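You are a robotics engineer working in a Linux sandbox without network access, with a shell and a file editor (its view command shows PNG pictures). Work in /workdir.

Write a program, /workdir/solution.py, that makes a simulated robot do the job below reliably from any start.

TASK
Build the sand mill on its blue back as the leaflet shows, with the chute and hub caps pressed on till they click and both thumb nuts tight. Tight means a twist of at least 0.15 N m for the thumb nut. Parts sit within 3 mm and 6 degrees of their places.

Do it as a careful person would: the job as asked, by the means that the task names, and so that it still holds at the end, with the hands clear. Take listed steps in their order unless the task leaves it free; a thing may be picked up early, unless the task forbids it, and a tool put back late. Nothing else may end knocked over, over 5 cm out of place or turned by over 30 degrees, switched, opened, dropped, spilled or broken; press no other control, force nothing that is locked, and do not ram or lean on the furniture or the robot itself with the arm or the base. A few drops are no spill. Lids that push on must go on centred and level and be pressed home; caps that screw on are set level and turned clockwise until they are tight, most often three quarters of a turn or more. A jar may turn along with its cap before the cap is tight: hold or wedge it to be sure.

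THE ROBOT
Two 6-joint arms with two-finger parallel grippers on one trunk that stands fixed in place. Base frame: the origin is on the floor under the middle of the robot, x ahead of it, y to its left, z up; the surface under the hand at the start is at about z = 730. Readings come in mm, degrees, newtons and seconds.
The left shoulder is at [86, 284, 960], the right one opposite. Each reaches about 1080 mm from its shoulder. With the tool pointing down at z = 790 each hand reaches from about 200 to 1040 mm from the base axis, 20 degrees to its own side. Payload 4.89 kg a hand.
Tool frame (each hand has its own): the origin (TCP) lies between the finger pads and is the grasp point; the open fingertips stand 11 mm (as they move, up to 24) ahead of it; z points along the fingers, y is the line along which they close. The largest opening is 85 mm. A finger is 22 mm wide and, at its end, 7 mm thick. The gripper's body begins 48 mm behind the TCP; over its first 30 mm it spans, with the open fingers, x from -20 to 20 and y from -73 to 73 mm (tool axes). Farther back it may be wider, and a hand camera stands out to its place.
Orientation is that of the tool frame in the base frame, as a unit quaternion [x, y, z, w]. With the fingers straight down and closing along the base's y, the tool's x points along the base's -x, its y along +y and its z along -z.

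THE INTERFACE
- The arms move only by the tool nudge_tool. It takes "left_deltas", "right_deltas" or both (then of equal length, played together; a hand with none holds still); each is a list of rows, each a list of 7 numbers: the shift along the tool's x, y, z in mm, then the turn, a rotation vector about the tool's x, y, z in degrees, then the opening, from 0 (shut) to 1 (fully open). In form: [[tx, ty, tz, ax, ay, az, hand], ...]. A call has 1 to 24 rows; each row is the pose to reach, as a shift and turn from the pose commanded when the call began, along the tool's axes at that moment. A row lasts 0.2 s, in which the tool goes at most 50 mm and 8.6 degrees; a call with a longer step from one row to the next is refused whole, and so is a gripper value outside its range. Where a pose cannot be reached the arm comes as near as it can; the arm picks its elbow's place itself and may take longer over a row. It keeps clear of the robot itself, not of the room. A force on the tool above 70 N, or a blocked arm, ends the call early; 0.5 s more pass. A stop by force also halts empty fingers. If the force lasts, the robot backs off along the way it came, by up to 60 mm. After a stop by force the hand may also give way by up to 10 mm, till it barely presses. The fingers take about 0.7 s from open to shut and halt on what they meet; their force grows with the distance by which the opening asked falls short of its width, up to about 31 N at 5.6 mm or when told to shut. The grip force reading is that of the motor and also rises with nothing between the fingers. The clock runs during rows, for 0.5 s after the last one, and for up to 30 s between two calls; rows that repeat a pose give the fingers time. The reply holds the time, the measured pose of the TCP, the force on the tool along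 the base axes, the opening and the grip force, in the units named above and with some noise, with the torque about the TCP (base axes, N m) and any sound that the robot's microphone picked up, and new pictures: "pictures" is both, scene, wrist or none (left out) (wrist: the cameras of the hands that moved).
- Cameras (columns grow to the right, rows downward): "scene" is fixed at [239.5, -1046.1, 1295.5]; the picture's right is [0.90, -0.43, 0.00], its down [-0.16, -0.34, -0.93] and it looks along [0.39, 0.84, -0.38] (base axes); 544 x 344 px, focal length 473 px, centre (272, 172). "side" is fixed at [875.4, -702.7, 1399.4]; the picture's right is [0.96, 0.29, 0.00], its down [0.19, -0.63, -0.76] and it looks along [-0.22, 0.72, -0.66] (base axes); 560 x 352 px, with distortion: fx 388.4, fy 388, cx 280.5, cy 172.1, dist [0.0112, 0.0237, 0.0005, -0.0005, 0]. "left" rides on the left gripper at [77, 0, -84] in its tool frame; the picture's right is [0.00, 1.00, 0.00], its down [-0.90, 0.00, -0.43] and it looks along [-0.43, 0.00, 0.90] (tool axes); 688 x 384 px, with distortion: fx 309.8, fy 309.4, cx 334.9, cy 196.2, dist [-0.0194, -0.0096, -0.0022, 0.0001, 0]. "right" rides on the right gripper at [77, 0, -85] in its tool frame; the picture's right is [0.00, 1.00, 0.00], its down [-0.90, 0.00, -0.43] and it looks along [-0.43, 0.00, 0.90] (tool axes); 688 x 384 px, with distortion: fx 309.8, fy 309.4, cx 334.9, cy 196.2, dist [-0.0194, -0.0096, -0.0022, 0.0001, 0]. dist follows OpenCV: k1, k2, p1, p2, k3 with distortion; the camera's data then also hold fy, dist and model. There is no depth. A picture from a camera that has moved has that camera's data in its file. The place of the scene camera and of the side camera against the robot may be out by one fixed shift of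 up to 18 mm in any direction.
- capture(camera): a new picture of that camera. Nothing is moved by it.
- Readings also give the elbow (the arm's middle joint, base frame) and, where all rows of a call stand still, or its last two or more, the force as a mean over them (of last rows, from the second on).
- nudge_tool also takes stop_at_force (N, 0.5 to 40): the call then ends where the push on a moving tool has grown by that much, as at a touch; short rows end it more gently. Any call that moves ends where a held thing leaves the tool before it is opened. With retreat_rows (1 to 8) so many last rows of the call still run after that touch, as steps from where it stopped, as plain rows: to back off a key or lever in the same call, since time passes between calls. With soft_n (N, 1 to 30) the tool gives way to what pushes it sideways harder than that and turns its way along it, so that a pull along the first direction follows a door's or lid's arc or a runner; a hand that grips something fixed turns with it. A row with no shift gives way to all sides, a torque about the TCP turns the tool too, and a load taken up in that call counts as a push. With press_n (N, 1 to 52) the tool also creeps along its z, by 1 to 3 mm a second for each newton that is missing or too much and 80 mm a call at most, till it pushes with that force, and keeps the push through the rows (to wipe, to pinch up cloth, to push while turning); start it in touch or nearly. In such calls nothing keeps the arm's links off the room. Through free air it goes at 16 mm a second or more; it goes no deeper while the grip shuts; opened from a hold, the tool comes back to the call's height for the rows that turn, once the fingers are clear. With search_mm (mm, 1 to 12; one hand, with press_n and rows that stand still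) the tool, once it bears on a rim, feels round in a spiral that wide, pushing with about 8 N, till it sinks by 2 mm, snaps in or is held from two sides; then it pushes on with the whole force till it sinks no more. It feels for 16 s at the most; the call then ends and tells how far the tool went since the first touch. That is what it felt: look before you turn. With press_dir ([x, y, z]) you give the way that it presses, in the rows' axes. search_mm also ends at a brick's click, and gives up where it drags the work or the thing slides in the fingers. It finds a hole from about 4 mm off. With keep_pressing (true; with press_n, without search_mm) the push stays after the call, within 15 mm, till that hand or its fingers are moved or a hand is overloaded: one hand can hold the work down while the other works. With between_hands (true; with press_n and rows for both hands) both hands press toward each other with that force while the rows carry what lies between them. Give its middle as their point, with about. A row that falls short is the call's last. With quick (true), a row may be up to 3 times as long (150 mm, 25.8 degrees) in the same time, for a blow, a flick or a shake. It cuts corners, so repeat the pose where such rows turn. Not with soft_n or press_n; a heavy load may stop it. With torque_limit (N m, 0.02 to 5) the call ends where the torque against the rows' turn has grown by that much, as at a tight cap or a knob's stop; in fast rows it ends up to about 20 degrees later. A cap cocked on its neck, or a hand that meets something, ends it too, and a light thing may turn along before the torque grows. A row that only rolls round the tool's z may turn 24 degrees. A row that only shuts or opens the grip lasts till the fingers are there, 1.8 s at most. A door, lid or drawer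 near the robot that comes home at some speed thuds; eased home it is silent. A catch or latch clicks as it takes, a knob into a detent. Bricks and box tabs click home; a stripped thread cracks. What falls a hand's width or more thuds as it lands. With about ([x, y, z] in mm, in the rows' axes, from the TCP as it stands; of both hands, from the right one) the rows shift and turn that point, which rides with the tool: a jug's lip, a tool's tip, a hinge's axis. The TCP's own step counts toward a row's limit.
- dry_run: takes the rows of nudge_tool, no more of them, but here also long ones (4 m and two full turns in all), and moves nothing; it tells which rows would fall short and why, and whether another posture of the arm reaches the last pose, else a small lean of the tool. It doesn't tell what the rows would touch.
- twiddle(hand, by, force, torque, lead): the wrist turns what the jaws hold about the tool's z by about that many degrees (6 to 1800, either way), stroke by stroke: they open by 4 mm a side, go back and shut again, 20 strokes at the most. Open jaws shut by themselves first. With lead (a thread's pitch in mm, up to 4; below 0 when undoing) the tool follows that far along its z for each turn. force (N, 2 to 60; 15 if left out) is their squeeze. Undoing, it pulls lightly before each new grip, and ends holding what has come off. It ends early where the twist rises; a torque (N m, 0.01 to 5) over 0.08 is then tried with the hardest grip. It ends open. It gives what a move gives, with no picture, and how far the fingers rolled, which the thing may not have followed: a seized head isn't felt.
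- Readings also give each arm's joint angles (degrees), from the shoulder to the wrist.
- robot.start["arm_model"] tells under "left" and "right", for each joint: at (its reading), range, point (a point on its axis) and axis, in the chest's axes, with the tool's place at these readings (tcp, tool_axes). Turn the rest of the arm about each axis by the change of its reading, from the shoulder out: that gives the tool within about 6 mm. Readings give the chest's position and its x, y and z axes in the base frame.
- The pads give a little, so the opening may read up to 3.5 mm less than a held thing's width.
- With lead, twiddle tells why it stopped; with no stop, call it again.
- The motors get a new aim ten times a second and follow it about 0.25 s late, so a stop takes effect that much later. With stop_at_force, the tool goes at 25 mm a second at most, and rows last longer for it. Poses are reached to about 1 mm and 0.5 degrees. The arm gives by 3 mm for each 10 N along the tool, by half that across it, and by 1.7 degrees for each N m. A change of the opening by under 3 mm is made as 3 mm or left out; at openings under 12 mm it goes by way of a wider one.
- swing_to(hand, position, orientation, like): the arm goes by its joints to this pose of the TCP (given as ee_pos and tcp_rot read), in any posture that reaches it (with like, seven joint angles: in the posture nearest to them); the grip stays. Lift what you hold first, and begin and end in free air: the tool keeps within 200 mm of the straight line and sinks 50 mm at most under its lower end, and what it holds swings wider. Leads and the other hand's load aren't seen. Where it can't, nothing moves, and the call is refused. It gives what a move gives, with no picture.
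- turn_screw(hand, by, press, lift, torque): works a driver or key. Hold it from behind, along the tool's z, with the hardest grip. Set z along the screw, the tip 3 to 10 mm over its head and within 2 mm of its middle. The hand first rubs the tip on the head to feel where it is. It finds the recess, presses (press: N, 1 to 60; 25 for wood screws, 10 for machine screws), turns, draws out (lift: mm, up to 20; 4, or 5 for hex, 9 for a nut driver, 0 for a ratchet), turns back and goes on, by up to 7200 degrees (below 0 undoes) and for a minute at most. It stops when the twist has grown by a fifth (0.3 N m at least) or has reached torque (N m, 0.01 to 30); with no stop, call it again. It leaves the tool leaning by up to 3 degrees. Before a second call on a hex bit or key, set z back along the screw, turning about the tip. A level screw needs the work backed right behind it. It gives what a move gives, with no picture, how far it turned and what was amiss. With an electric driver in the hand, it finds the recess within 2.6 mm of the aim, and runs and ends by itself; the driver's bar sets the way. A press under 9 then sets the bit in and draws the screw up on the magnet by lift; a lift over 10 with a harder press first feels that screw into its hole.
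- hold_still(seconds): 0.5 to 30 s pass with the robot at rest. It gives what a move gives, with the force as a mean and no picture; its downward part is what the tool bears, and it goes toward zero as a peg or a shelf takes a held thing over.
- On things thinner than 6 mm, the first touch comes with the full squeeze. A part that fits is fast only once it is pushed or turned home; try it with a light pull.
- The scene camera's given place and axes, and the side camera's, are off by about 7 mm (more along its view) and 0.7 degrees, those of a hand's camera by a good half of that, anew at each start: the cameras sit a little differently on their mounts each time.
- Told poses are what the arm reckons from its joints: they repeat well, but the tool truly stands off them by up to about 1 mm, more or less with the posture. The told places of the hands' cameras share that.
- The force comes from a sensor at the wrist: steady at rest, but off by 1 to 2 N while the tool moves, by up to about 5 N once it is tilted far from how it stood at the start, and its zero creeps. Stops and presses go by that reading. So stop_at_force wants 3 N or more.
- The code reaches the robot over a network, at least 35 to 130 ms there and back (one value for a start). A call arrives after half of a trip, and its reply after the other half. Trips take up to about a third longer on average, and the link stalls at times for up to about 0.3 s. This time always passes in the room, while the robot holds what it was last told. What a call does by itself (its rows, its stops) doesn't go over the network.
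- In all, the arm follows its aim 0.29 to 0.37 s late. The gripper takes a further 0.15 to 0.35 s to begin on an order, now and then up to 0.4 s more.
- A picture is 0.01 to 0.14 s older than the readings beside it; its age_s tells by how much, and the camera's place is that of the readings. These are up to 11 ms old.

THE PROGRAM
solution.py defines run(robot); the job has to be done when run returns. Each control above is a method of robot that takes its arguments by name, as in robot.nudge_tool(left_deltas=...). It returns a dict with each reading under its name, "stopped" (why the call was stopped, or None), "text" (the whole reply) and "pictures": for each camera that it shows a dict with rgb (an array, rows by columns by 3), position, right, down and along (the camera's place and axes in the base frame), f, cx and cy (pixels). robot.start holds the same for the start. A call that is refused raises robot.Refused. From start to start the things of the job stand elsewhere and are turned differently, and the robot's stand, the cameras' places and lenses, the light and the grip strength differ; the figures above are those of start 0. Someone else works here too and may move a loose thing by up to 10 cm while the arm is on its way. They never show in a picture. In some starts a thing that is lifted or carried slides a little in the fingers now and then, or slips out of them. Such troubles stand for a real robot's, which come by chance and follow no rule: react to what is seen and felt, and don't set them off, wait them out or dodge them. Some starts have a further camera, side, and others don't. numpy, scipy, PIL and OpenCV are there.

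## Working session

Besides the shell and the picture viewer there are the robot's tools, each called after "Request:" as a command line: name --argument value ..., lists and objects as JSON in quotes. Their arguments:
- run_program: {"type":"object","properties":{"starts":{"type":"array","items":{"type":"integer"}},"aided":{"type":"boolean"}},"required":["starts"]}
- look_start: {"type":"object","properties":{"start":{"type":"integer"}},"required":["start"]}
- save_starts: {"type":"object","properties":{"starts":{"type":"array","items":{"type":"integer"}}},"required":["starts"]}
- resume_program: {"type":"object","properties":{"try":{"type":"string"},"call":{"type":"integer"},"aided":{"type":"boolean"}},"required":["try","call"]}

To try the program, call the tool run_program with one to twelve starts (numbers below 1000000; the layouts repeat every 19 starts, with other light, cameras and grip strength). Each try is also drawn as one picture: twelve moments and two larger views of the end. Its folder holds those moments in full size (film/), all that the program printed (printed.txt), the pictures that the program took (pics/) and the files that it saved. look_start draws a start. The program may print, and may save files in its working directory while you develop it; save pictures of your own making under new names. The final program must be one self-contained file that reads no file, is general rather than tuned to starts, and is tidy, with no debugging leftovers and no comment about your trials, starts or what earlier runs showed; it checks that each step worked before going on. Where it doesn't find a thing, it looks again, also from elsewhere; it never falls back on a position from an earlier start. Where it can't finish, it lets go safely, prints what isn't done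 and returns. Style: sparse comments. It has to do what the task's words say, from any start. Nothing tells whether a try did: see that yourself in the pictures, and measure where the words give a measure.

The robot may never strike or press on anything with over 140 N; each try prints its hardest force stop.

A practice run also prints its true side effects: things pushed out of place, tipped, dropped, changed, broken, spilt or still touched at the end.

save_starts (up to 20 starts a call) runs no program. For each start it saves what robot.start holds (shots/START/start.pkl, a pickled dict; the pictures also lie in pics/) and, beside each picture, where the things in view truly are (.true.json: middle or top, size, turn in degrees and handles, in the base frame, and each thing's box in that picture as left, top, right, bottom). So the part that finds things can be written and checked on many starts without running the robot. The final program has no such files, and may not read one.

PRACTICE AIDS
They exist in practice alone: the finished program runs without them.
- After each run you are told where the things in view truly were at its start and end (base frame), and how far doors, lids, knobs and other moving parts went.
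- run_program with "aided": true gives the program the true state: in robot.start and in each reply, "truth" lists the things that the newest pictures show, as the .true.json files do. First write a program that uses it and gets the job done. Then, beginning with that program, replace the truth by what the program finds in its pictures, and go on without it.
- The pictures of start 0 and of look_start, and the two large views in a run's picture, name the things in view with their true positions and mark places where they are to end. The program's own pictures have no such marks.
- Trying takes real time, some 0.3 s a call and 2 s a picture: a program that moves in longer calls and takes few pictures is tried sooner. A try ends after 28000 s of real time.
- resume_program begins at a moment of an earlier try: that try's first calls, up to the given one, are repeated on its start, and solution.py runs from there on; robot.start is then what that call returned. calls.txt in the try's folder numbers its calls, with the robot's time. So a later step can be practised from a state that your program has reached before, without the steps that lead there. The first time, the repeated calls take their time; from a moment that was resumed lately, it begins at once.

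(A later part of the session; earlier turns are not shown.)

```bash
cd /workdir; ls; wc -l src/*; cat tools/mk.sh; cat tools/dev.py
```

```text
__pycache__
dev.txt
dim.pkl
old
pics
q0l.npy
q0r.npy
runs
shots
solution.py
src
start0
tab.txt
tools
v
   230 src/10_geom.py
   203 src/20_parts.py
   183 src/30_fit.py
   478 src/35_find.py
   231 src/50_arm.py
   262 src/60_bench.py
   233 src/70_plan.py
   776 src/80_job.py
  2596 total
#!/bin/bash
# mk.sh extra files... -> solution.py
cd /workdir; cat src/*.py "$@" > solution.py; python3 -m py_compile solution.py


# ---- dev hooks
import time,traceback,pickle,os,functools as _ft
np.set_printoptions(suppress=True,linewidth=220,precision=2)
T0=time.time(); DEV={'n':0,'depth':0}
class Logged:
    def __init__(s,r):
        s._r=r; s.start=r.start; s.Refused=r.Refused; s.n=0; s.t=0; s.f=open('calls_dev.txt','w'); s.truth=[]
    def __getattr__(s,n):
        f=getattr(s._r,n)
        def g(*a,**k):
            o=f(*a,**k); s.n+=1; s.t=o.get('time',s.t)
            if n=='nudge_tool':
                h='left' if 'left_deltas' in k else 'right'; rows=k[h+'_deltas']
                opt={a:b for a,b in k.items() if 'deltas' not in a and a!='press_dir'}
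                base=('time','left_','right_','chest','left j','right j','stops so')
                extra=' | '.join(l[:170] for l in o['text'].split('\n') if not l.startswith(base))
                line=f"{s.n} t{s.t} {h[0]} {len(rows)}r {np.round(rows[-1],1)} {opt or ''} -> {o[h+'_ee_pos']} F{o[h+'_contact_force']} T{o[h+'_torque']} w{o[h+'_gripper_width']} j6 {o[h+'_joint angles'][-1]} {extra}"
                s.f.write(line+'\n'); s.f.flush()
                if o.get('heard') or 'reach' in extra or 'left the tool' in extra or 'blocked' in extra: say('!',extra)
            return o
        return g
LOG=open('dev.txt','w')
def say(*a):
    r=DEV.get('robot'); print(f"[{r.n if r else 0} t{r.t if r else 0:.0f} r{time.time()-T0:.0f}]"+' '*DEV['depth'],*a,flush=True,file=LOG)
_print=print
def print(*a,**k):
    if 'file' not in k: say('PRINT',*a); a=[str(x)[:110] for x in a]
    _print(*a,**k)
def xyz(T): return np.r_[T[:3,3],yaw_of(T)].round(1)
def brief(x):
    if isinstance(x,Arm): return x.hand[0]
    if isinstance(x,Thing): return f"{x.kind}{xyz(x.pose)}"
    if isinstance(x,np.ndarray): return str(xyz(x)) if x.shape==(4,4) else str(x.round(1)) if x.size<8 else ''
    if isinstance(x,(tuple,list)): return '('+' '.join(brief(y) for y in x[:4])+')'
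    if isinstance(x,float): return f'{x:.2f}'
    if callable(x) or isinstance(x,(Picture,Bench)): return ''
    return str(x)
def traced(cls,*names):
    for name in names:
        def wrap_(f,name=name):
            def g(self,*a,**k):
                say(name,*[brief(x) for x in a]); DEV['depth']+=1
                try: o=f(self,*a,**k)
                finally: DEV['depth']-=1
                if o is not None: say(' =',brief(o))
                return o
            return g
        setattr(cls,name,wrap_(getattr(cls,name)))
_look=Arm.look
def look(self):
    p=_look(self); DEV['n']+=1; p.n=DEV['n']
    pickle.dump(dict(tool=p.tool,mount=p.mount,opening=p.opening,hand=p.hand,shot={k:v for k,v in self.link.reply['pictures'][self.hand].items() if k!='rgb'},
        things=[(t.kind,t.colour,t.pose,t.hand,t.seat) for t in (DEV['job'].bench.things if DEV['job'].bench else [])]),open(f'p{p.n:03d}.pkl','wb'))
    cv2.imwrite(f'p{p.n:03d}.png',p.rgb[...,::-1]); watch(self.link.reply.get('truth') or [],p.n,self); return p
KNOWN=[]
def watch(truth,n,arm):
    open('truth.txt','a').write(f'p{n} '+' '.join(f"{t['name'].replace(' ','_')}{t['centre']}y{t.get('yaw',0):.0f}t{t.get('tilt')}".replace(', ',',') for t in truth)+'\n')
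    for t in truth:
        if 'centre' not in t: continue
        t.setdefault('tilt',0); t.setdefault('yaw',0)
        if arm.held and arm.held.kind in t['name']+(' wheel' if 'paddle' in t['name'] else '') and norm(t['centre']-arm.pose[:3,3])<45 and t.get('foot_top_z',[0])[0]>733:
            say('  ~inhand',f'p{n}',t['name'],carry(inv(arm.pose),t['centre']).round(1),'tilt',t['tilt'],'believed',arm.held.centre.round(1),f'{tilt_of(arm.pose@arm.held.pose):.0f}'); continue
        same=[k for k in KNOWN if k['name']==t['name']]
        if not any(norm(np.subtract(k['centre'],t['centre']))<2.1 and abs(k['tilt']-t['tilt'])<3 for k in same):
            if len(same)>={'hub cap':3,'steel axle':3,'thumb nut':2}.get(t['name'],1): say('  ~true',f'p{n}',t['name'],t['centre'],'yaw',t['yaw'],'tilt',t['tilt'],t.get('foot_top_z'))
            KNOWN.append(t)
Arm.look=look
Body.kind,Body.colour='rim',None
_refine=refine
def refine(pictures,free,*a,**k):
    old={b:b.pose for b in free}; tr=_refine(pictures,free,*a,**k)
    import sys; who=sys._getframe(1).f_code.co_name
    if who=='fit_mill': who=sys._getframe(2).f_code.co_name
    if who not in("best_pose","best_fit","locate"):
        say(' fit',who,'p%s'%getattr(pictures[-1],'n',''),*[(f"{b.kind} {untwist(inv(old[b])@b.pose).round(1)}" if not b.base else b.kind)+f" s{support(tr[b]):.2f}/{sum(len(t.uv) for t in tr[b])}" for b in free])
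    return tr
_bf=best_fit
def best_fit(pictures,thing,*a):
    import sys; who=sys._getframe(1).f_code.co_name; old=thing.pose; e=_bf(pictures,thing,*a)
    if who!='fit': say(' fit',who,f'p{pictures[-1].n}',thing.kind,untwist(inv(old)@thing.pose).round(1),f's{e:.2f}',f'l{likeness(pictures,thing):.2f}' if thing.colour else '',f'seat error {untwist(inv(thing.seat)@thing.local).round(1)}' if thing.base else '')
    return e
_fh=Job.fit_held
def fit_held(self,arm,picture,*a):
    p=arm.held; old=p.pose; e=_fh(self,arm,picture,*a); D=p.pose@inv(old); t=Trace(picture,p,picture.own,2)
    say(' held',f'p{picture.n}',np.r_[p.centre-carry(old,p.shape.centre),untwist(D)[3:]].round(1),f's{support([t]):.2f}/{len(t.uv)}',f'l{likeness([picture],p):.2f}' if p.colour else '',f'w{arm.opening}')
Job.fit_held=fit_held
_ts=Bench.take_stock
def take_stock(self,pictures):
    old={t:t.pose for t in self.things}; _ts(self,pictures)
    for t in old:
        if t not in self.things: say(' gone',brief(t))
        elif norm(t.pose[:3,3]-old[t][:3,3])>2: say(' moved',brief(t),(t.pose[:3,3]-old[t][:3,3]).round(1))
    new=[brief(t) for t in self.things if t not in old]
    if new: say(' new',*new)
    if self.missing(): say(' missing',self.missing())
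Bench.take_stock=take_stock
_pg=plan_grip
def plan_grip(bench,arm,part,goals,*a):
    t=time.time(); c,p=_pg(bench,arm,part,goals,*a)
    if p or time.time()-t>3: say(' plan',arm.hand[0],part.kind,f'{c:.1f}',p and f"lean {tilt_of(p[0]@DOWN):.0f} head {wrap(yaw_of(p[0]@inv(DOWN))-arm.facing(p[0][:3,3])):.0f}/{wrap(yaw_of(p[3]@p[1]@inv(DOWN))-arm.facing(p[3][:3,3])):.0f} goal lean {tilt_of(p[3]@p[1]@DOWN):.0f} w{p[2].width}",f'{time.time()-t:.1f}s')
    return c,p
Job.plain={}
_lg=Job.let_go
def let_go(self,arm):
    say(' let_go at',untwist(inv(self.back.pose)@arm.pose@arm.held.pose).round(1)); _lg(self,arm)
Job.let_go=let_go
_press=Arm.press
def press(self,force,angle=0.,*a,**k):
    o=_press(self,force,angle,*a,**k); say(f' press {force} {angle:.0f} -> z{self.pose[2,3]:.1f} j6 {self.joints[-1]} F{self.force.round(1)} Tz {self.twist} w{self.opening}',(o or '')[:50]); return o
Arm.press=press
_bi=Job.build_in
def build_in(self,kind,colour,seat):
    n=len(STEPS)-len(self.todo); say('STEP',n,kind,colour)
    pickle.dump(dict(call=DEV['robot'].n,things=[(t.kind,t.colour,t.pose,t.hand,t.seat) for t in self.bench.things],origin=self.bench.origin,todo=len(self.todo),
        arms=[{k:getattr(a,k) for k in('mount','order','aim','calibrated','station')} for a in self.arms],busy=self.arms.index(self.busy or self.arms[0]),start={k:v for k,v in DEV['first'].items()}if n==0 else None),open(f'ck{DEV["robot"].n}.pkl','wb'))
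    if n>=DEV.get('until',99): raise KeyboardInterrupt
    return _bi(self,kind,colour,seat)
Job.build_in=build_in
traced(Job,'calibrate','survey','inspect','put_aside','place_back','push_home','confirm','tighten','nip_up','run_down','gauge','bear_down','plan_hold','recover','find_back','make_way','reach_for','look_for','set_down','feel_for')
traced(Bench,'lose')
_loc=locate
def locate(*a):
    s,t=_loc(*a); say(' locate',f'{s:.2f}',t.kind,t.centre.round(1),f'tilt {tilt_of(t.pose):.0f}'); return s,t
_init=Job.__init__
def init(self,robot):
    _init(self,robot); DEV['job']=self
    if DEV.get('resume'):
        run_,call=DEV['resume']; ck=pickle.load(open(f'/workdir/runs/{run_}/ck{call}.pkl','rb')); things=[]
        for k,c,p,h,s in ck['things']: t=Thing(k,c,p); t.hand,t.seat=h,s; things.append(t)
        self.bench=Bench([t for t in things if t.kind=='back'][0]); self.bench.things=things; self.bench.origin=ck['origin']; self.todo=STEPS[-ck['todo']:]
        [self.bench.seat(t,t.seat) for t in things if t.seat is not None]; self.link.reply=DEV['now']
        for a,d in zip(self.arms,ck['arms']): a.__dict__.update(d)
        self.busy=self.arms[ck['busy']]; self.prepare=lambda:None
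Job.__init__=init
_run=run
def run(robot):
    robot=DEV['robot']=Logged(robot)
    if DEV.get('resume'):
        import glob
        DEV['now']=robot.start; robot.n=DEV['resume'][1]
        robot.start=pickle.load(open(DEV.get('first_from') or f'/workdir/runs/{DEV["resume"][0]}/first.pkl','rb'))
    DEV['first']={}; pickle.dump(robot.start,open('first.pkl','wb'))
    try: _run(robot)
    except KeyboardInterrupt: DEV['job'].withdraw()
    except Exception: say(traceback.format_exc()); print('EXC',traceback.format_exc()[-100:])
    print('END',len(DEV['job'].todo),'left; t',round(robot.t),'real',round(time.time()-T0))
```

```bash
cd /workdir; cat src/80_job.py
```

```text
# The job.

TIGHT, FIRM = .15, .27  # N m: the least twist for a nut, and the one aimed for
ROLL = 165  # how far the wrist turns to either side
THREAD = 6  # how high over its seat a nut meets the thread
NUT_GRIP = 59.5  # the fingertips' height while they turn a nut, just over the bar's ribs
# Offsets with which to try a seat; the camera tells least along its view.
TRIES = ((0, 0), (0, 0), (1.1, 0), (-1.1, 0), (0, 1), (0, -1), (2.2, 0), (-2.2, 0))
# Rounds of views to search from: ahead of a tray's middle, outward of it, and the distance.
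SEARCH = (((-40, 30, 320), (0, -170, 380)), ((-90, 50, 240), (60, 50, 250)),
          ((140, 40, 380), (-60, -160, 250), (40, -160, 280)))


class Trouble(Exception):
    """A step went wrong."""


class Missing(Trouble):
    """A search all round came to nothing."""


class Job:
    def __init__(self, robot):
        self.link = Link(robot)
        self.arms = [Arm(self.link, hand) for hand in HANDS]
        self.bench = self.busy = self.current = None
        self.todo, self.done, self.doubts, self.troubled = list(STEPS), [], [], False

    @property
    def back(self):
        return self.bench.back

    # Getting about.

    def engage(self, arm):
        """Gives the arm the table to itself."""
        if self.busy is not arm:
            for other in self.arms:
                if other is not arm:
                    self.travel(other, other.station)
            self.busy = arm
        if not arm.calibrated:
            self.calibrate(arm)

    def travel(self, arm, goal):
        """Goes up and across to the goal, or to the lowest safe height over it."""
        load = arm.load
        start, end = overhead(arm.aim, load), overhead(goal, load)
        if start[2, 3] > arm.aim[2, 3] + 2:
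            self.expect(arm, arm.move(start, 25))
        way = [overhead(pose, load) for pose in arm.line(arm.aim, end)]
        if self.bench and goal is not arm.station:
            passing, anyway = (self.bench.leaflet_gap(np.vstack([carry(pose, load) for pose in poses]))
                               for poses in (way, [start, end]))
            if passing < min(20, anyway - 3):
                self.travel(arm, arm.station)
                way = [overhead(pose, load) for pose in arm.line(arm.aim, end)]
        self.expect(arm, arm.follow(way))
        if norm(arm.pose[:3, 3] - end[:3, 3]) > 10:
            raise Trouble(f'the {arm.hand} arm fell short')

    def expect(self, arm, stopped=None):
        """Raises Trouble if the hand has lost what it held, or if it was stopped."""
        if arm.held and arm.opening < arm.held.hold.least:
            part = self.release(arm)
            self.bench.lose(part)
            for socket in self.bench.loose('socket') * (part.kind == 'axle'):
                if norm(socket.pose[:2, 3] - part.pose[:2, 3]) < 10:
                    self.bench.forget(socket)
                    self.bench.things.append(Thing('stand', None, socket.pose))
            raise Trouble(f'the {part.kind} slipped out of the hand')
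        if stopped:
            raise Trouble(f'the {arm.hand} arm was stopped: {stopped}')

    @staticmethod
    def release(arm):
        part, arm.held = arm.held, None
        part.pose, part.hand = arm.pose @ part.pose, None
        return part

    def lower(self, arm, goal, stride=5.):
        """A gentle move that has to meet nothing."""
        self.expect(arm, arm.move(goal, stride, rest=2, stop_at_force=5))

    def bear_down(self, arm, tool, force, **options):
        """Presses with the shut fingertips at that pose; returns whether that could be done."""
        if not arm.is_free([overhead(tool, arm.load), tool]):
            return False
        arm.preset(0)
        self.travel(arm, tool)
        self.lower(arm, shift(z=8) @ tool)
        arm.move(shift(z=-6) @ tool, 2, stop_at_force=4)
        arm.press(force, **options)
        return True

    # Looking.

    def view(self, arm, target, distance, heading=0, lean=0):
        pose = arm.viewpoint(target, distance, heading, lean)
        if pose is None or self.bench and not self.bench.admits(arm, pose):
            return []
        if not arm.held:
            arm.preset(85)
        self.travel(arm, pose)
        return [arm.look()]

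    def find_back(self):
        def looks():
            shots = self.link.robot.start['pictures']
            yield [arm.look() for arm in self.arms] + [Picture(shots[name]) for name in shots if name not in HANDS]
            for angle in (0, 25, -25, 50):
                target = carry(turn(z=angle), [750, 0, TABLE])
                arm = self.nearest(target)
                yield self.view(arm, target, 450)
                self.travel(arm, arm.station)
        for pictures in looks():
            found = [f for p in pictures for f in seek([p], 'back', 'blue', lambda point: [TABLE], [])]
            score, back = max(found, key=lambda f: f[0], default=(0, None))
            if score > .85:
                self.bench = Bench(back)
                for arm, aside in zip(self.arms, (290, -290)):
                    facing = arm.facing(carry(self.bench.origin, [0, aside, 0]))
                    arm.station = flat(*arm.chain.base[:2], TABLE + 250, facing) @ shift(x=400) @ DOWN
                return
        raise Trouble('the blue back was not found')

    def nearest(self, point):
        return min(self.arms, key=lambda arm: arm.distance(point))

    def fit_back(self, pictures):
        return support(self.bench.fit_mill(pictures, {self.back: level(self.back)}, WIDE)['mill'], 60)

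    def follow_back(self, arm, pictures):
        """Brings the back's pose up to date, and looks for it farther round if it has been moved."""
        back, last = self.back, self.back.pose
        if pictures and self.fit_back(pictures) > .65:
            return
        poses = [shift(x, y) @ last @ turn(z=yaw) for x in range(-120, 121, 30) for y in range(-120, 121, 30)
                 for yaw in (range(-45, 46, 15) if self.bench.built('axle') or arm.calibrated else (0, 180))]
        for distance, heading in ((280, 0), (380, 0), (320, 60), (320, -60)):
            pictures, back.pose = self.view(arm, last[:3, 3], distance, heading), last
            if not pictures:
                continue
            if arm.calibrated and self.fit_back(pictures) > .7:
                return
            if (best_pose(pictures, back, [last] + poses, self.bench.scenery) > .7
                    and (self.fit_back(pictures) > .55 or not arm.calibrated)):
                return
        back.pose = last
        raise Trouble('the blue back is not to be seen')

    def calibrate(self, arm):
        """Finds how the camera sits on the hand, from several views of the back."""
        for least in (.75, .65, .55):
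            before = self.back.pose
            self.follow_back(arm, [])
            target, poses = carry(self.back.pose, [0, 0, PLATE]), [before, self.back.pose, self.back.pose @ turn(z=180)]
            pictures = [arm.look()] + [picture for heading, lean in ((80, 0), (0, 20), (-80, 0))
                                       for picture in self.view(arm, target, 190, heading, lean)]
            if len(pictures) > 2 and self.bench.fit_mount(pictures, poses) > least:
                arm.mount, arm.calibrated = pictures[0].mount, True
                self.bench.views += pictures
                return
        raise Trouble(f'the {arm.hand} camera could not be calibrated')

    def survey(self, places):
        """Takes stock from views of places (ahead, aside, distance) round where the back lay at first."""
        pictures = []
        for ahead, aside, distance in places:
            target = carry(self.bench.origin, [ahead, aside, 0])
            arm = self.nearest(carry(self.bench.origin, [0, np.sign(aside) * 290, 0]))
            self.engage(arm)
            pictures += self.view(arm, target, distance)
        self.bench.views += pictures
        self.bench.take_stock(pictures)

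    def look_for(self, kind, colour, spot):
        """Looks round the spot for a part that may lie any way up."""
        bench, arm = self.bench, self.nearest(spot)
        ahead, aside, _ = carry(inv(bench.origin), spot)
        aside = np.clip(aside, bench.tray_place(-1)[1] - 50, bench.tray_place(1)[1] + 50)
        middle = carry(bench.origin, [min(ahead, 120), aside, 0])
        self.engage(arm)
        pictures = self.view(arm, middle, 330) + self.view(arm, middle, 330, np.copysign(100, aside))
        bench.take_stock(pictures)
        if not pictures or (kind, colour) not in bench.missing():
            return
        for point in hints(pictures, kind, colour, spot, bench.scenery)[:5]:
            arm = self.nearest(point)
            self.engage(arm)
            close = [picture for heading, lean in ((0, 10), (110, 0), (-110, 0))
                     for picture in self.view(arm, point, 190, heading, lean)]
            if len(close) > 1:
                score, part = locate(close, kind, colour, point, bench.scenery)
                if score > .9:
                    bench.judge(part)
                    bench.things.append(part)
                    return

    def find_lost(self):
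        while self.bench.lost:
            part = self.bench.lost[0]
            if (part.kind, part.colour) in self.bench.missing():
                self.look_for(part.kind, part.colour, part.centre)
            self.bench.lost.remove(part)

    def search(self, wanted):
        """Looks for what was lost, and then all round until what is wanted has turned up."""
        bench = self.bench
        self.find_lost()
        sides = (1, -1) if self.busy is self.arms[0] else (-1, 1)
        for places, side in itertools.product(SEARCH, sides):
            if wanted():
                return
            ahead, aside = bench.tray_place(side)
            self.survey([(ahead + farther, aside + side * out, distance) for farther, out, distance in places])
        for place, part in itertools.product([(0, 0), *map(bench.tray_place, sides)], bench.missing()):
            if not wanted():
                self.look_for(*part, carry(bench.origin, [*place, 0]))

    # Taking a part.

    def choose(self, parts, goals):
        """The best of the parts, the arm for it and its plan; or None."""
        def planning(choice, bound):
            arm, part = choice
            bench = copy.copy(self.bench)
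            if part.kind == 'stand':
                part = bench.unpack(part)
            cost, plan = plan_grip(bench, arm, part, goals, bound)
            return cost, (*choice, plan)
        far = [(arm, part, max(arm.distance(part.centre), arm.distance(goals[0][:3, 3])))
               for arm in self.arms for part in parts]
        return cheapest([(max(distance - 850, 0) / 12 + 2 * (arm is not self.busy), (arm, part))
                         for arm, part, distance in far if distance < 1120],
                        planning, 100 if parts[0].tumbled else 45)[1]

    def inspect(self, arm, part, tool):
        """Looks at a loose part from above; returns whether it is there."""
        self.engage(arm)
        arm.preset(85)
        self.travel(arm, shift(z=60) @ tool)
        picture = arm.look()
        self.bench.take_stock([picture])
        if part not in self.bench.things:
            return False
        if self.bench.shows(picture, part):
            self.bench.trace_rim(picture, part)
            return True
        if part is self.back:
            self.follow_back(arm, [])
        else:
            self.bench.lose(part)
        return False

    def reach_for(self, arm, part, tool, opening):
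        """Brings the open fingers down round the part, unless a last look shows that it has moved."""
        self.engage(arm)
        arm.preset(opening)
        top, planned = carry(part.pose, part.shape.corners)[:, 2].max(), part.pose
        height = max(top + 12 - carry(tool, arm.load)[:, 2].min(), 15)
        hover = shift(*height * (way_in(tool) if part.tumbled else UP)) @ tool
        self.travel(arm, hover)
        self.lower(arm, hover)
        if not part.tumbled:
            if not self.bench.shows(arm.look(), part):
                part.pose = planned
                return False
            moved = untwist(inv(planned) @ part.pose)
            if norm(moved[:3]) > 3 or norm(moved[3:]) > 3 and part.kind in ('wheel', *HOLDS.keys() - PERIOD):
                return False
            tool = shift(*part.centre - carry(planned, part.shape.centre)) @ tool
        self.bench.tried += list(fingertips(tool, opening))
        if part.tumbled:
            return self.feel_for(arm, part, tool)
        self.lower(arm, tool)
        return norm(arm.pose[:3, 3] - tool[:3, 3]) < 1.8

    def feel_for(self, arm, part, tool):
        """Goes down round a tumbled part; round a lying axle, till the fingertips touch the floor."""
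        if arm.move(shift(z=-3 * (part.kind == 'axle')) @ tool, 2.5, rest=2, stop_at_force=3):
            arm.touch_down()
        there = norm(arm.pose[:3, 3] - tool[:3, 3]) < (5 if part.kind == 'axle' else 2.5)
        if not there:
            self.bench.lose(part)
        return there

    def pick_up(self, choice, goals):
        """Grips the chosen part so that it can be set at one of the goals; returns the arm, grip and goal, or None."""
        arm, part, (tool, *_) = choice
        if not part.tumbled:
            choice = self.inspect(arm, part, tool) and self.choose([part], goals)
        if choice:
            arm, _, (tool, grip, hold, goal) = choice
            if self.reach_for(arm, part, tool, hold.opening):
                self.grasp(arm, part, grip, hold)
                return arm, grip, goal
        return None

    def grasp(self, arm, part, grip, hold):
        arm.grip(0)
        if part.kind == 'stand':
            part = self.bench.unpack(part)
        if not arm.holds(hold):
            arm.grip(hold.opening)
            if part is not self.back:
                self.bench.lose(part)
            raise Trouble(f'the {part.kind} was not gripped')
        self.bench.tried = []
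        if part is not self.back:
            part.home = arm.pose @ inv(grip) if part.tumbled else part.pose
            part.pose = part.grip = inv(grip)
            arm.held, part.hand, part.hold, part.taker = part, arm.hand, hold, arm
            self.expect(arm, arm.rise(20, 8))

    def fetch(self, kind, colour, seat):
        """Takes a part for that seat, a fallen one first, and returns it."""
        for _ in range(10):
            self.search(lambda: self.bench.supply(kind, colour))
            parts = self.bench.supply(kind, colour)
            parts = [part for part in parts if part.tumbled or part.kind == 'axle'][:1] or parts
            if not parts:
                raise Missing(f'the {kind} was not found')
            target = shift(z=STANDOFF.get(kind, 0) / 2) @ self.target(kind, seat)
            choice = not parts[0].perched and self.choose(parts, spun(target, kind))
            if not choice:
< truncated lines 329-454 >
...at sticks out."""
        part = arm.held
        tool = self.back.pose @ shift(x=5, z=ENTRY['axle']) @ part.goal @ inv(part.grip)
        self.travel(arm, tool)
        if arm.move(shift(z=-8) @ tool, 3, stop_at_force=4):
            self.expect(arm)
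            arm.press(3)
            part.pose = part.grip = part.grip @ shift(z=tool[2, 3] - arm.pose[2, 3])
            arm.ease()
        self.expect(arm, arm.rise(12))

    def insert(self, arm, doubtful):
        """Lowers the held part onto its seat. `doubtful` says that it may have slid in the fingers."""
        part = arm.held

        def target():
            return self.target(part.kind, part.goal)

        def over(height):
            turned = turn(z=yaw_of(inv(target()) @ tool @ part.pose) * (part.kind in PERIOD))
            return shift(z=height) @ target() @ turned @ inv(part.pose)

        def standoff():
            return (arm.pose @ part.pose)[2, 3] - target()[2, 3]

        def seated():
            self.expect(arm)
            if self.line_up(arm):
                error = inv(target()) @ arm.pose @ part.pose
                return norm(error[:2, 3]) < 2.5 and standoff() < STANDOFF.get(part.kind, 3) and tilt_of(error) < 6

        tool, entry, found = target() @ inv(part.pose), ENTRY[part.kind], False
        for attempt, (ahead, aside) in enumerate(TRIES):
            if not found or part.kind == 'axle' and attempt % 3 == 2:
                self.travel(arm, over(entry + 5))
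                picture = arm.look()
                self.fit_held(arm, picture, attempt > 0)
                self.follow_back(arm, [picture])
                self.travel(arm, over(entry + 5))
            if part.kind == 'axle' and attempt == (0 if doubtful else 3):
                self.gauge(arm)
            self.lower(arm, over(entry + 5))
            found = self.line_up(arm)
            if found and norm(arm.pose[:3, 3] - over(entry + 5)[:3, 3]) > 1:
                self.lower(arm, over(entry + 5))
                found = self.line_up(arm)
            if not found:
                continue
            offset = shift(*carry(turn(z=yaw_of(arm.aim @ DOWN)), [ahead, aside, 0]))
            self.expect(arm, arm.move(offset @ over(entry + 3), rest=2))
            idle = arm.force[2]
            heights = np.r_[np.arange(entry + 1, max(entry - 14, -3), -2), np.arange(entry - 16, -3, -4), -3]
            if arm.follow([offset @ over(height) for height in heights], stop_at_force=5) and part.kind == 'nut':
                arm.touch_down()
            if seated():
                return
            self.expect(arm, arm.move(shift(z=entry + 5 - standoff()) @ arm.aim, 5, rest=2))
            if arm.force[2] < idle - 2 and part.kind in STANDOFF:  # it has caught, and the mill hangs on it
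                return arm.touch_down()
        raise Trouble(f'the {part.kind} did not go onto its seat')

    def straighten(self, axle):
        """Pinches a standing axle from two sides, for a knock may have left it leaning in its bore."""
        choice = self.choose([axle], [axle.pose @ turn(z=yaw) for yaw in (90, -90)])
        if not choice:
            return
        arm, _, (tool, grip, hold, goal) = choice
        self.engage(arm)
        for pinch in inv(self.back.pose) @ [tool, goal @ grip]:
            self.travel(arm, self.back.pose @ pinch)
            self.follow_back(arm, [arm.look()])
            arm.preset(hold.opening)
            self.travel(arm, self.back.pose @ pinch)
            self.lower(arm, self.back.pose @ pinch)
            arm.grip(0)
            arm.grip(hold.opening)

    def click_in(self, arm, forces):
        """Presses ever harder until a click is heard."""
        before = self.link.clicks
        for force in forces:
            if self.link.clicks <= before:
                arm.press(force, rest=5)

    def push_home(self, part):
        """Presses on top of a seated part with the shut fingers."""
        poses = [(cost + awkwardness(arm, tool) + (arm is not self.busy), arm, tool)
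                 for arm in self.arms for cost, tool in bearing_on(self.bench, arm, part, (0, 15, 30, 45))]
        for _, arm, tool in sorted(poses, key=lambda pose: pose[0])[:12]:
            self.engage(arm)
            if self.bear_down(arm, tool, 4):
                self.click_in(arm, (20, 32))
                arm.ease()
                return self.expect(arm, arm.rise(20))
        raise Trouble(f'the {part.kind} cannot be pressed on')

    def secure(self):
        """While a click is owing, goes over the chute and the caps, the newest first. A cap may have come off."""
        steps = [(step, part) for step, part in self.done if part.kind in CLICKING]
        for step, part in steps[::-1] * 2:
            if self.link.clicks >= len(steps):
                return
            if part.kind == 'cap' and not self.confirm(part):
                self.done.remove((step, part))
                return self.todo.insert(0, step)
            self.push_home(part)
        if self.link.clicks < len(steps):
            self.doubts.append(f'a click was not heard after pressing on the {steps[-1][1].kind}')
            self.link.clicks = len(steps)

    def confirm(self, part):
        """Whether a part that has left the hand is seen on its seat, from one side or another."""
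        arm, seat = part.taker, inv(self.back.pose) @ self.target(part.kind, part.goal)
        self.bench.seat(part, shift(z=THREAD * (part.kind == 'nut')) @ seat)
        self.engage(arm)
        arm.preset(85)
        for heading in (None, 70, -70)[part.kind == 'axle':]:
            if heading:
                pictures = self.view(arm, part.centre, 150, heading)
            else:
                self.travel(arm, shift(z=25) @ arm.aim)
                pictures = [arm.look()]
            if not pictures:
                continue
            self.follow_back(arm, pictures)
            seated = self.back.pose @ part.seat
            poses = spun(seated, part.kind, 8)[:8] if part.kind == 'wheel' else [part.pose]
            edges = best_fit(pictures, part, poses, freedom([1, 1, 1, 1, 1, 2]), self.bench.scenery)
            error = inv(seated) @ part.pose
            if edges > .6 and norm(error[:2, 3]) < 2.5 and error[2, 3] < 2.5:
                if part.kind in ('wheel', 'bar'):
                    part.seat = part.local
                return True
        part.local, part.base = self.back.pose @ part.seat, None
        self.bench.lose(part)
        return False

    def build_in(self, kind, colour, seat):
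        """Returns the part. One from an earlier attempt may still be in the hand, or have dropped onto the seat."""
        part = self.current
        landed = part and not part.hand and norm((part.pose - self.target(kind, seat))[:2, 3]) < 10
        if not (landed and self.confirm(part)):
            held = bool(part and part.hand)
            if not held:
                self.current = None
                if kind == 'wheel' and self.troubled:
                    self.straighten(min(self.bench.built('axle'), key=lambda axle: norm((axle.seat - seat)[:2, 3])))
                part = self.current = self.fetch(kind, colour, seat)
            self.insert(part.taker, held or part.tumbled)
            if kind in CLICKING:
                self.click_in(part.taker, (14, 22))
            self.let_go(part.taker)
            if not self.confirm(part):
                raise Trouble(f'the {kind} is not on its seat')
        self.current = None
        return part

    # The thumb nuts.

    def over_nut(self, arm, nut, wrist):
        """The upright pose for turning the nut, with the wrist at that angle."""
        tool = flat(*nut.pose[:2, 3], TABLE + NUT_GRIP + fingertip(26), arm.facing(nut.centre)) @ DOWN
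        q = arm.chain.solve(tool)
        return None if q is None else tool @ turn(z=wrist - arm.sense * q[-1])

    def turners(self, nut):
        """The arms that can turn the nut, the one at work first."""
        able = [arm for arm in self.arms if arm.distance(nut.centre) < 905]
        if not able:
            raise Trouble('the nut is out of reach')
        return sorted(able, key=lambda arm: arm is not self.busy)

    def find_nut(self, arm, nut, wrist):
        """Brings the open hand over the nut and measures how high on its post that is."""
        self.engage(arm)
        arm.preset(HOLDS['nut'].opening)
        self.travel(arm, self.over_nut(arm, nut, wrist))
        self.follow_back(arm, [arm.look()])
        self.travel(arm, self.over_nut(arm, nut, wrist))
        self.lower(arm, shift(z=18) @ self.over_nut(arm, nut, wrist))
        picture, post = arm.look(), nut.seat[:2, 3]
        self.bench.fit_mill([picture], {self.back: level(self.back, 1)})
        poses = [self.back.pose @ shift(*post, BAR_TOP + height) for height in range(0, 11, 2)]
        if best_fit([picture], nut, poses, freedom(PLAY['nut']), self.bench.scenery) > .5:
            nut.seat = shift(*post, nut.local[2, 3])
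        nut.local = nut.seat

    def grip_nut(self, arm, nut, wrist):
        self.lower(arm, self.over_nut(arm, nut, wrist), 4)
        arm.grip(0)
        if not arm.holds(HOLDS['nut']):
            arm.grip(HOLDS['nut'].opening)
            raise Trouble('the nut was not gripped')

    def run_down(self, nut):
        """Spins the nut down its post, stroke by stroke, until it meets the bar."""
        arm = self.turners(nut)[0]
        self.find_nut(arm, nut, -ROLL)
        for _ in range(14):
            self.grip_nut(arm, nut, -ROLL)
            snug = arm.press(8, 2 * ROLL, 23.5 if nut.seat[2, 3] > BAR_TOP + 2.3 else 8, rest=1, torque_limit=.09)
            nut.seat = shift(z=-PITCH * (arm.wrist + ROLL) / 360) @ nut.seat
            if snug and nut.seat[2, 3] > BAR_TOP + 3:
                arm.press(4, -ROLL - arm.wrist, 12, rest=1)
            arm.ease()
            arm.grip(HOLDS['nut'].opening)
            if snug:
                self.find_nut(arm, nut, arm.wrist)
                if nut.seat[2, 3] < BAR_TOP + 1.8:
                    self.bench.seat(self.bench.built('bar')[0], shift(z=SLEEVE_TOP))
                    return
                self.lower(arm, self.over_nut(arm, nut, arm.wrist), 4)
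            self.expect(arm, arm.roll(-ROLL - arm.wrist))
        raise Trouble('the nut did not run down')

    def plan_hold(self, nut):
        """An arm and its wrist's angle for tightening the nut, the other arm, and its poses for holding the mill."""
        other = next(t for t in self.bench.built('nut') if t is not nut)
        for arm in sorted(self.turners(nut), key=lambda arm: arm.distance(nut.centre) - arm.distance(other.centre)):
            helper = self.arms[arm is self.arms[0]]
            wrist = min(range(-ROLL, ROLL - 90, 15), key=lambda wrist: self.over_nut(
                arm, nut, wrist + 30)[:3, 0] @ (other.centre - nut.centre))
            busy = np.vstack([arm.bulk(self.over_nut(arm, nut, wrist + more)) for more in (0, 45, 90)])
            holds = plan_rest(self.bench, helper, other, busy)
            if holds:
                return arm, wrist, helper, [inv(self.back.pose) @ tool for tool in holds]
        return self.turners(nut)[0], -ROLL, None, []

    def nip_up(self, arm, force, zero):
        """Turns on in small steps for as long as the twist grows; returns the greatest twist."""
        twists, last = [0], min(arm.wrist + 90, ROLL)
        while arm.wrist < last and twists[-1] < FIRM and (len(twists) < 5 or twists[-1] > twists[-5] + .02):
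            arm.press(force, np.clip((FIRM - twists[-1]) / .012, 6, 15), 4, rest=2)
            twists.append(arm.twist - zero)
        arm.ease()
        return max(twists)

    def tighten(self, nut):
        twists = []
        for attempt in range(3):
            arm, wrist, helper, holds = self.plan_hold(nut)
            self.find_nut(arm, nut, wrist + 5 * attempt)
            idle = arm.twist
            self.grip_nut(arm, nut, wrist + 5 * attempt)
            idle = (idle + arm.twist) / 2
            held = any(self.bear_down(helper, self.back.pose @ tool, 10, keep_pressing=True) for tool in holds[:12])
            twists.append(self.nip_up(arm, 5 if held else 15, idle))
            arm.grip(HOLDS['nut'].opening)
            if held:
                helper.ease()
                self.travel(helper, helper.station)
            self.expect(arm, arm.rise(25))
            if twists[-1] > TIGHT + (.06 if held else .03):
                return
        if max(twists) < TIGHT:
            raise Trouble('the nut did not get tight')
        self.doubts.append(f'a nut took a twist of only {max(twists):.2f} N m')

    # The whole.

    def recover(self, put_back):
        """Takes the hands up, after putting back what is held if that is asked for."""
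        self.busy = None
        for arm in self.arms:
            arm.ease()
            if not arm.held and not arm.order:
                arm.grip(arm.opening + 12)
            self.travel(arm, arm.aim)
        for arm in self.arms:
            if arm.held:
                self.engage(arm)
                if put_back or arm.held is not self.current:
                    self.set_down(arm, arm.held.home)

    def persist(self, step, *arguments):
        for attempt in itertools.count(1):
            try:
                return step(*arguments)
            except (Trouble, self.link.robot.Refused) as trouble:
                if attempt >= (3 if isinstance(trouble, Missing) else 8):
                    raise
                print(f'Trying again: {trouble}.')
            self.troubled |= step == self.build_in
            for _ in range(2):
                with contextlib.suppress(Trouble):
                    self.recover(attempt % 2 == 0 and arguments[:1] != ('axle',))
                    break

    def prepare(self):
        self.persist(self.find_back)
        self.persist(self.survey, [(-45, -290, 330), (0, -120, 380), (0, 120, 380), (-25, 290, 330)])
        self.persist(self.search, lambda: not self.bench.missing())
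        self.persist(self.place_back)

    def build(self):
        while self.todo:
            part = self.persist(self.build_in, *self.todo[0])
            if part.kind == 'nut':
                nuts = self.bench.built('nut')
                self.persist(self.run_down, part)
                for nut in nuts * (len(nuts) == len(POSTS)):
                    self.persist(self.tighten, nut)
            self.done.append((self.todo.pop(0), part))
            self.persist(self.secure)

    def withdraw(self):
        self.recover(True)
        for arm in self.arms:
            arm.preset(85)
            self.travel(arm, arm.station)


def run(robot):
    job = Job(robot)
    try:
        job.prepare()
        job.build()
    except (Trouble, robot.Refused) as trouble:
        print(f'Gave up: {trouble}. Not done: ' + ', '.join(step[0] for step in job.todo) + '.')
    with contextlib.suppress(Trouble, robot.Refused):
        job.withdraw()
    for doubt in job.doubts:
        print(f'Not sure: {doubt}.')
```

```bash
cd /workdir; sed -n 325,458p src/80_job.py
```

```text
                raise Missing(f'the {kind} was not found')
            target = shift(z=STANDOFF.get(kind, 0) / 2) @ self.target(kind, seat)
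            choice = not parts[0].perched and self.choose(parts, spun(target, kind))
            if not choice:
                self.make_way(parts[0], target)
                continue
            taken = self.pick_up(choice, spun(target, kind))
            if taken:
                arm, _, goal = taken
                arm.held.goal = seat @ inv(target) @ goal
                return arm.held
        raise Trouble(f'the {kind} could not be taken')

    def fit_held(self, arm, picture, knocked=False):
        """Finds how the part lies between the fingers. `knocked`: it has missed its seat, and is now well clear."""
        part, start = arm.held, arm.held.grip
        pads = shift(z=fingertip(arm.opening) - 8)

        def fit(poses, spread, steps=NEAR):
            edges = best_fit([picture], part, poses, freedom(spread, inv(start) @ pads), self.bench.scenery, steps)
            return edges, part.pose
        if part.kind == 'axle':
            fit([start], [.6, .4, .5, .2, 1.5 if part.tumbled else .2, 0], NEAR[1:])
            slip = np.eye(4) if part.tumbled else slippage(picture, part, pads, knocked)
            part.pose, part.grip = slip @ part.pose, slip @ start
            return
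        if part.kind == 'wheel':
            edges, pose = fit([start @ turn(z=yaw) for yaw in range(-24, 25, 8)], [1, .5, .7, .7, 1.5, 3])
        elif part.kind in PERIOD:
            edges, pose = fit([start], [.45, .5, .9, .7, 2.5, 1.5])
        else:
            edges, pose = fit([start], [1.5, .8, 1.5, 1, 2.5, 2], WIDE)
        if edges < (.58 if part.kind in ('nut', 'cap') else .68):
            slid = [shift(*-drop * arm.pose[2, :3] * [1, 0, 1]) @ pads @ turn(y=angle) @ inv(pads) @ start
                    for drop, angle in itertools.product((0, 3, 6, 10), (0, -8, 8, -16, 16))]
            other = fit(slid, [.6, .5, 1.5, .7, 4, 2])
            edges, pose = other if other[0] > edges + .12 else (edges, pose)
        between_pads = untwist(inv(pads) @ pose @ inv(start) @ pads) * [1, 0, 1, 0, 1, 1]
        part.pose, part.grip = pose, pads @ twist(between_pads) @ inv(pads) @ start

    def let_go(self, arm):
        arm.ease()
        arm.grip(self.release(arm).hold.opening)
        self.expect(arm, arm.rise(25))

    def set_down(self, arm, goal):
        part = arm.held
        self.travel(arm, goal @ inv(part.pose))
        self.fit_held(arm, arm.look())
        tool = goal @ inv(part.pose)
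        self.travel(arm, tool)
        arm.move(shift(z=-1 - DROP * part.tumbled) @ tool, 5, stop_at_force=4)
        self.expect(arm)
        self.let_go(arm)
        part.pose = shift(*(part.pose - goal)[:2, 3]) @ goal
        if part.tumbled:
            self.bench.lose(part)

    def put_aside(self, part, goals):
        """Moves the part to one of the goals; returns whether there was a way to."""
        choice = goals and self.choose([part], goals)
        taken = choice and self.pick_up(choice, goals)
        if taken:
            arm, _, goal = taken
            self.set_down(arm, goal)
        return bool(choice)

    def make_way(self, part, goal):
        """Moves a part that cannot go straight to its goal to a handier spot, or else a neighbour that hems it in.

        A tumbled part is set upright, or at first on its side."""
        skin = carry(part.pose, part.shape.skin)
        gaps = {t: cKDTree(skin).query(carry(t.pose, t.shape.skin))[0].min() for t in self.bench.movable}
        for thing in sorted((t for t in gaps if gaps[t] < 45), key=gaps.get):
            giver = self.nearest(thing.centre)
            takers = dict.fromkeys([self.nearest(goal[:3, 3]) if thing is part else giver, giver])
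            for rest, taker in itertools.product(rests(thing), takers):
                if self.put_aside(thing, free_spots(self.bench, thing, giver, taker, skin, rest)):
                    return
        arm = self.nearest(part.centre)
        self.engage(arm)
        for picture in self.view(arm, part.centre, 150):
            self.bench.trace_rim(picture, part)
            if part.tumbled or not self.bench.shows(picture, part):
                self.bench.lose(part)
        raise Trouble(f'the {part.kind} cannot be taken to its place')

    def place_back(self):
        """Slides the back to where the arms reach all its seats."""
        for _ in range(8):
            self.find_lost()
            way, blocking = plan_site(self.bench, self.arms)
            if blocking:
                part, arm = blocking[0], self.nearest(blocking[0].centre)
                swept = np.vstack([carry(pose, self.back.shape.skin) for pose in way[::2] + way[-1:]])
                if self.put_aside(part, free_spots(self.bench, part, arm, arm, swept)):
                    continue
            choice = way and not blocking and self.choose([self.back], way[-1:])
            if not choice:
                return
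            taken = self.pick_up(choice, way[-1:])
            if not taken:
                continue
            arm, grip, _ = taken
            arm.follow([pose @ grip for pose in way], stop_at_force=12)
            self.back.pose = flat(*(arm.pose @ inv(grip))[:2, 3], TABLE, yaw_of(arm.pose @ inv(grip)))
            arm.grip(HOLDS['back'].opening)
            self.follow_back(arm, self.view(arm, self.back.pose[:3, 3], 260))
            if norm(untwist(inv(way[-1]) @ self.back.pose)) < 12:
                return

    # Building a part in.

    def target(self, kind, seat):
        """Where the seat is; the caps go by the bar, which has some play."""
        if kind == 'cap':
            return self.bench.built('bar')[0].pose @ shift(z=-SLEEVE_TOP) @ seat
        return self.back.pose @ seat

    def line_up(self, arm):
        """Fits the held part and the mill to one picture; returns whether the mill is seen."""
        picture, last = arm.look(), self.back.pose
        self.fit_held(arm, picture)
        if support(self.bench.fit_mill([picture], {self.back: freedom([2, 2, 0, 0, 0, 1])})['mill'], 40) > .6:
            return True
        self.back.pose = last
        return self.fit_back([picture]) > .65

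    def gauge(self, arm):
        """Touches the top of the boss with the held axle, to learn how far that sticks out."""
        part = arm.held
        tool = self.back.pose @ shift(x=5, z=ENTRY['axle']) @ part.goal @ inv(part.grip)
        self.travel(arm, tool)
        if arm.move(shift(z=-8) @ tool, 3, stop_at_force=4):
```

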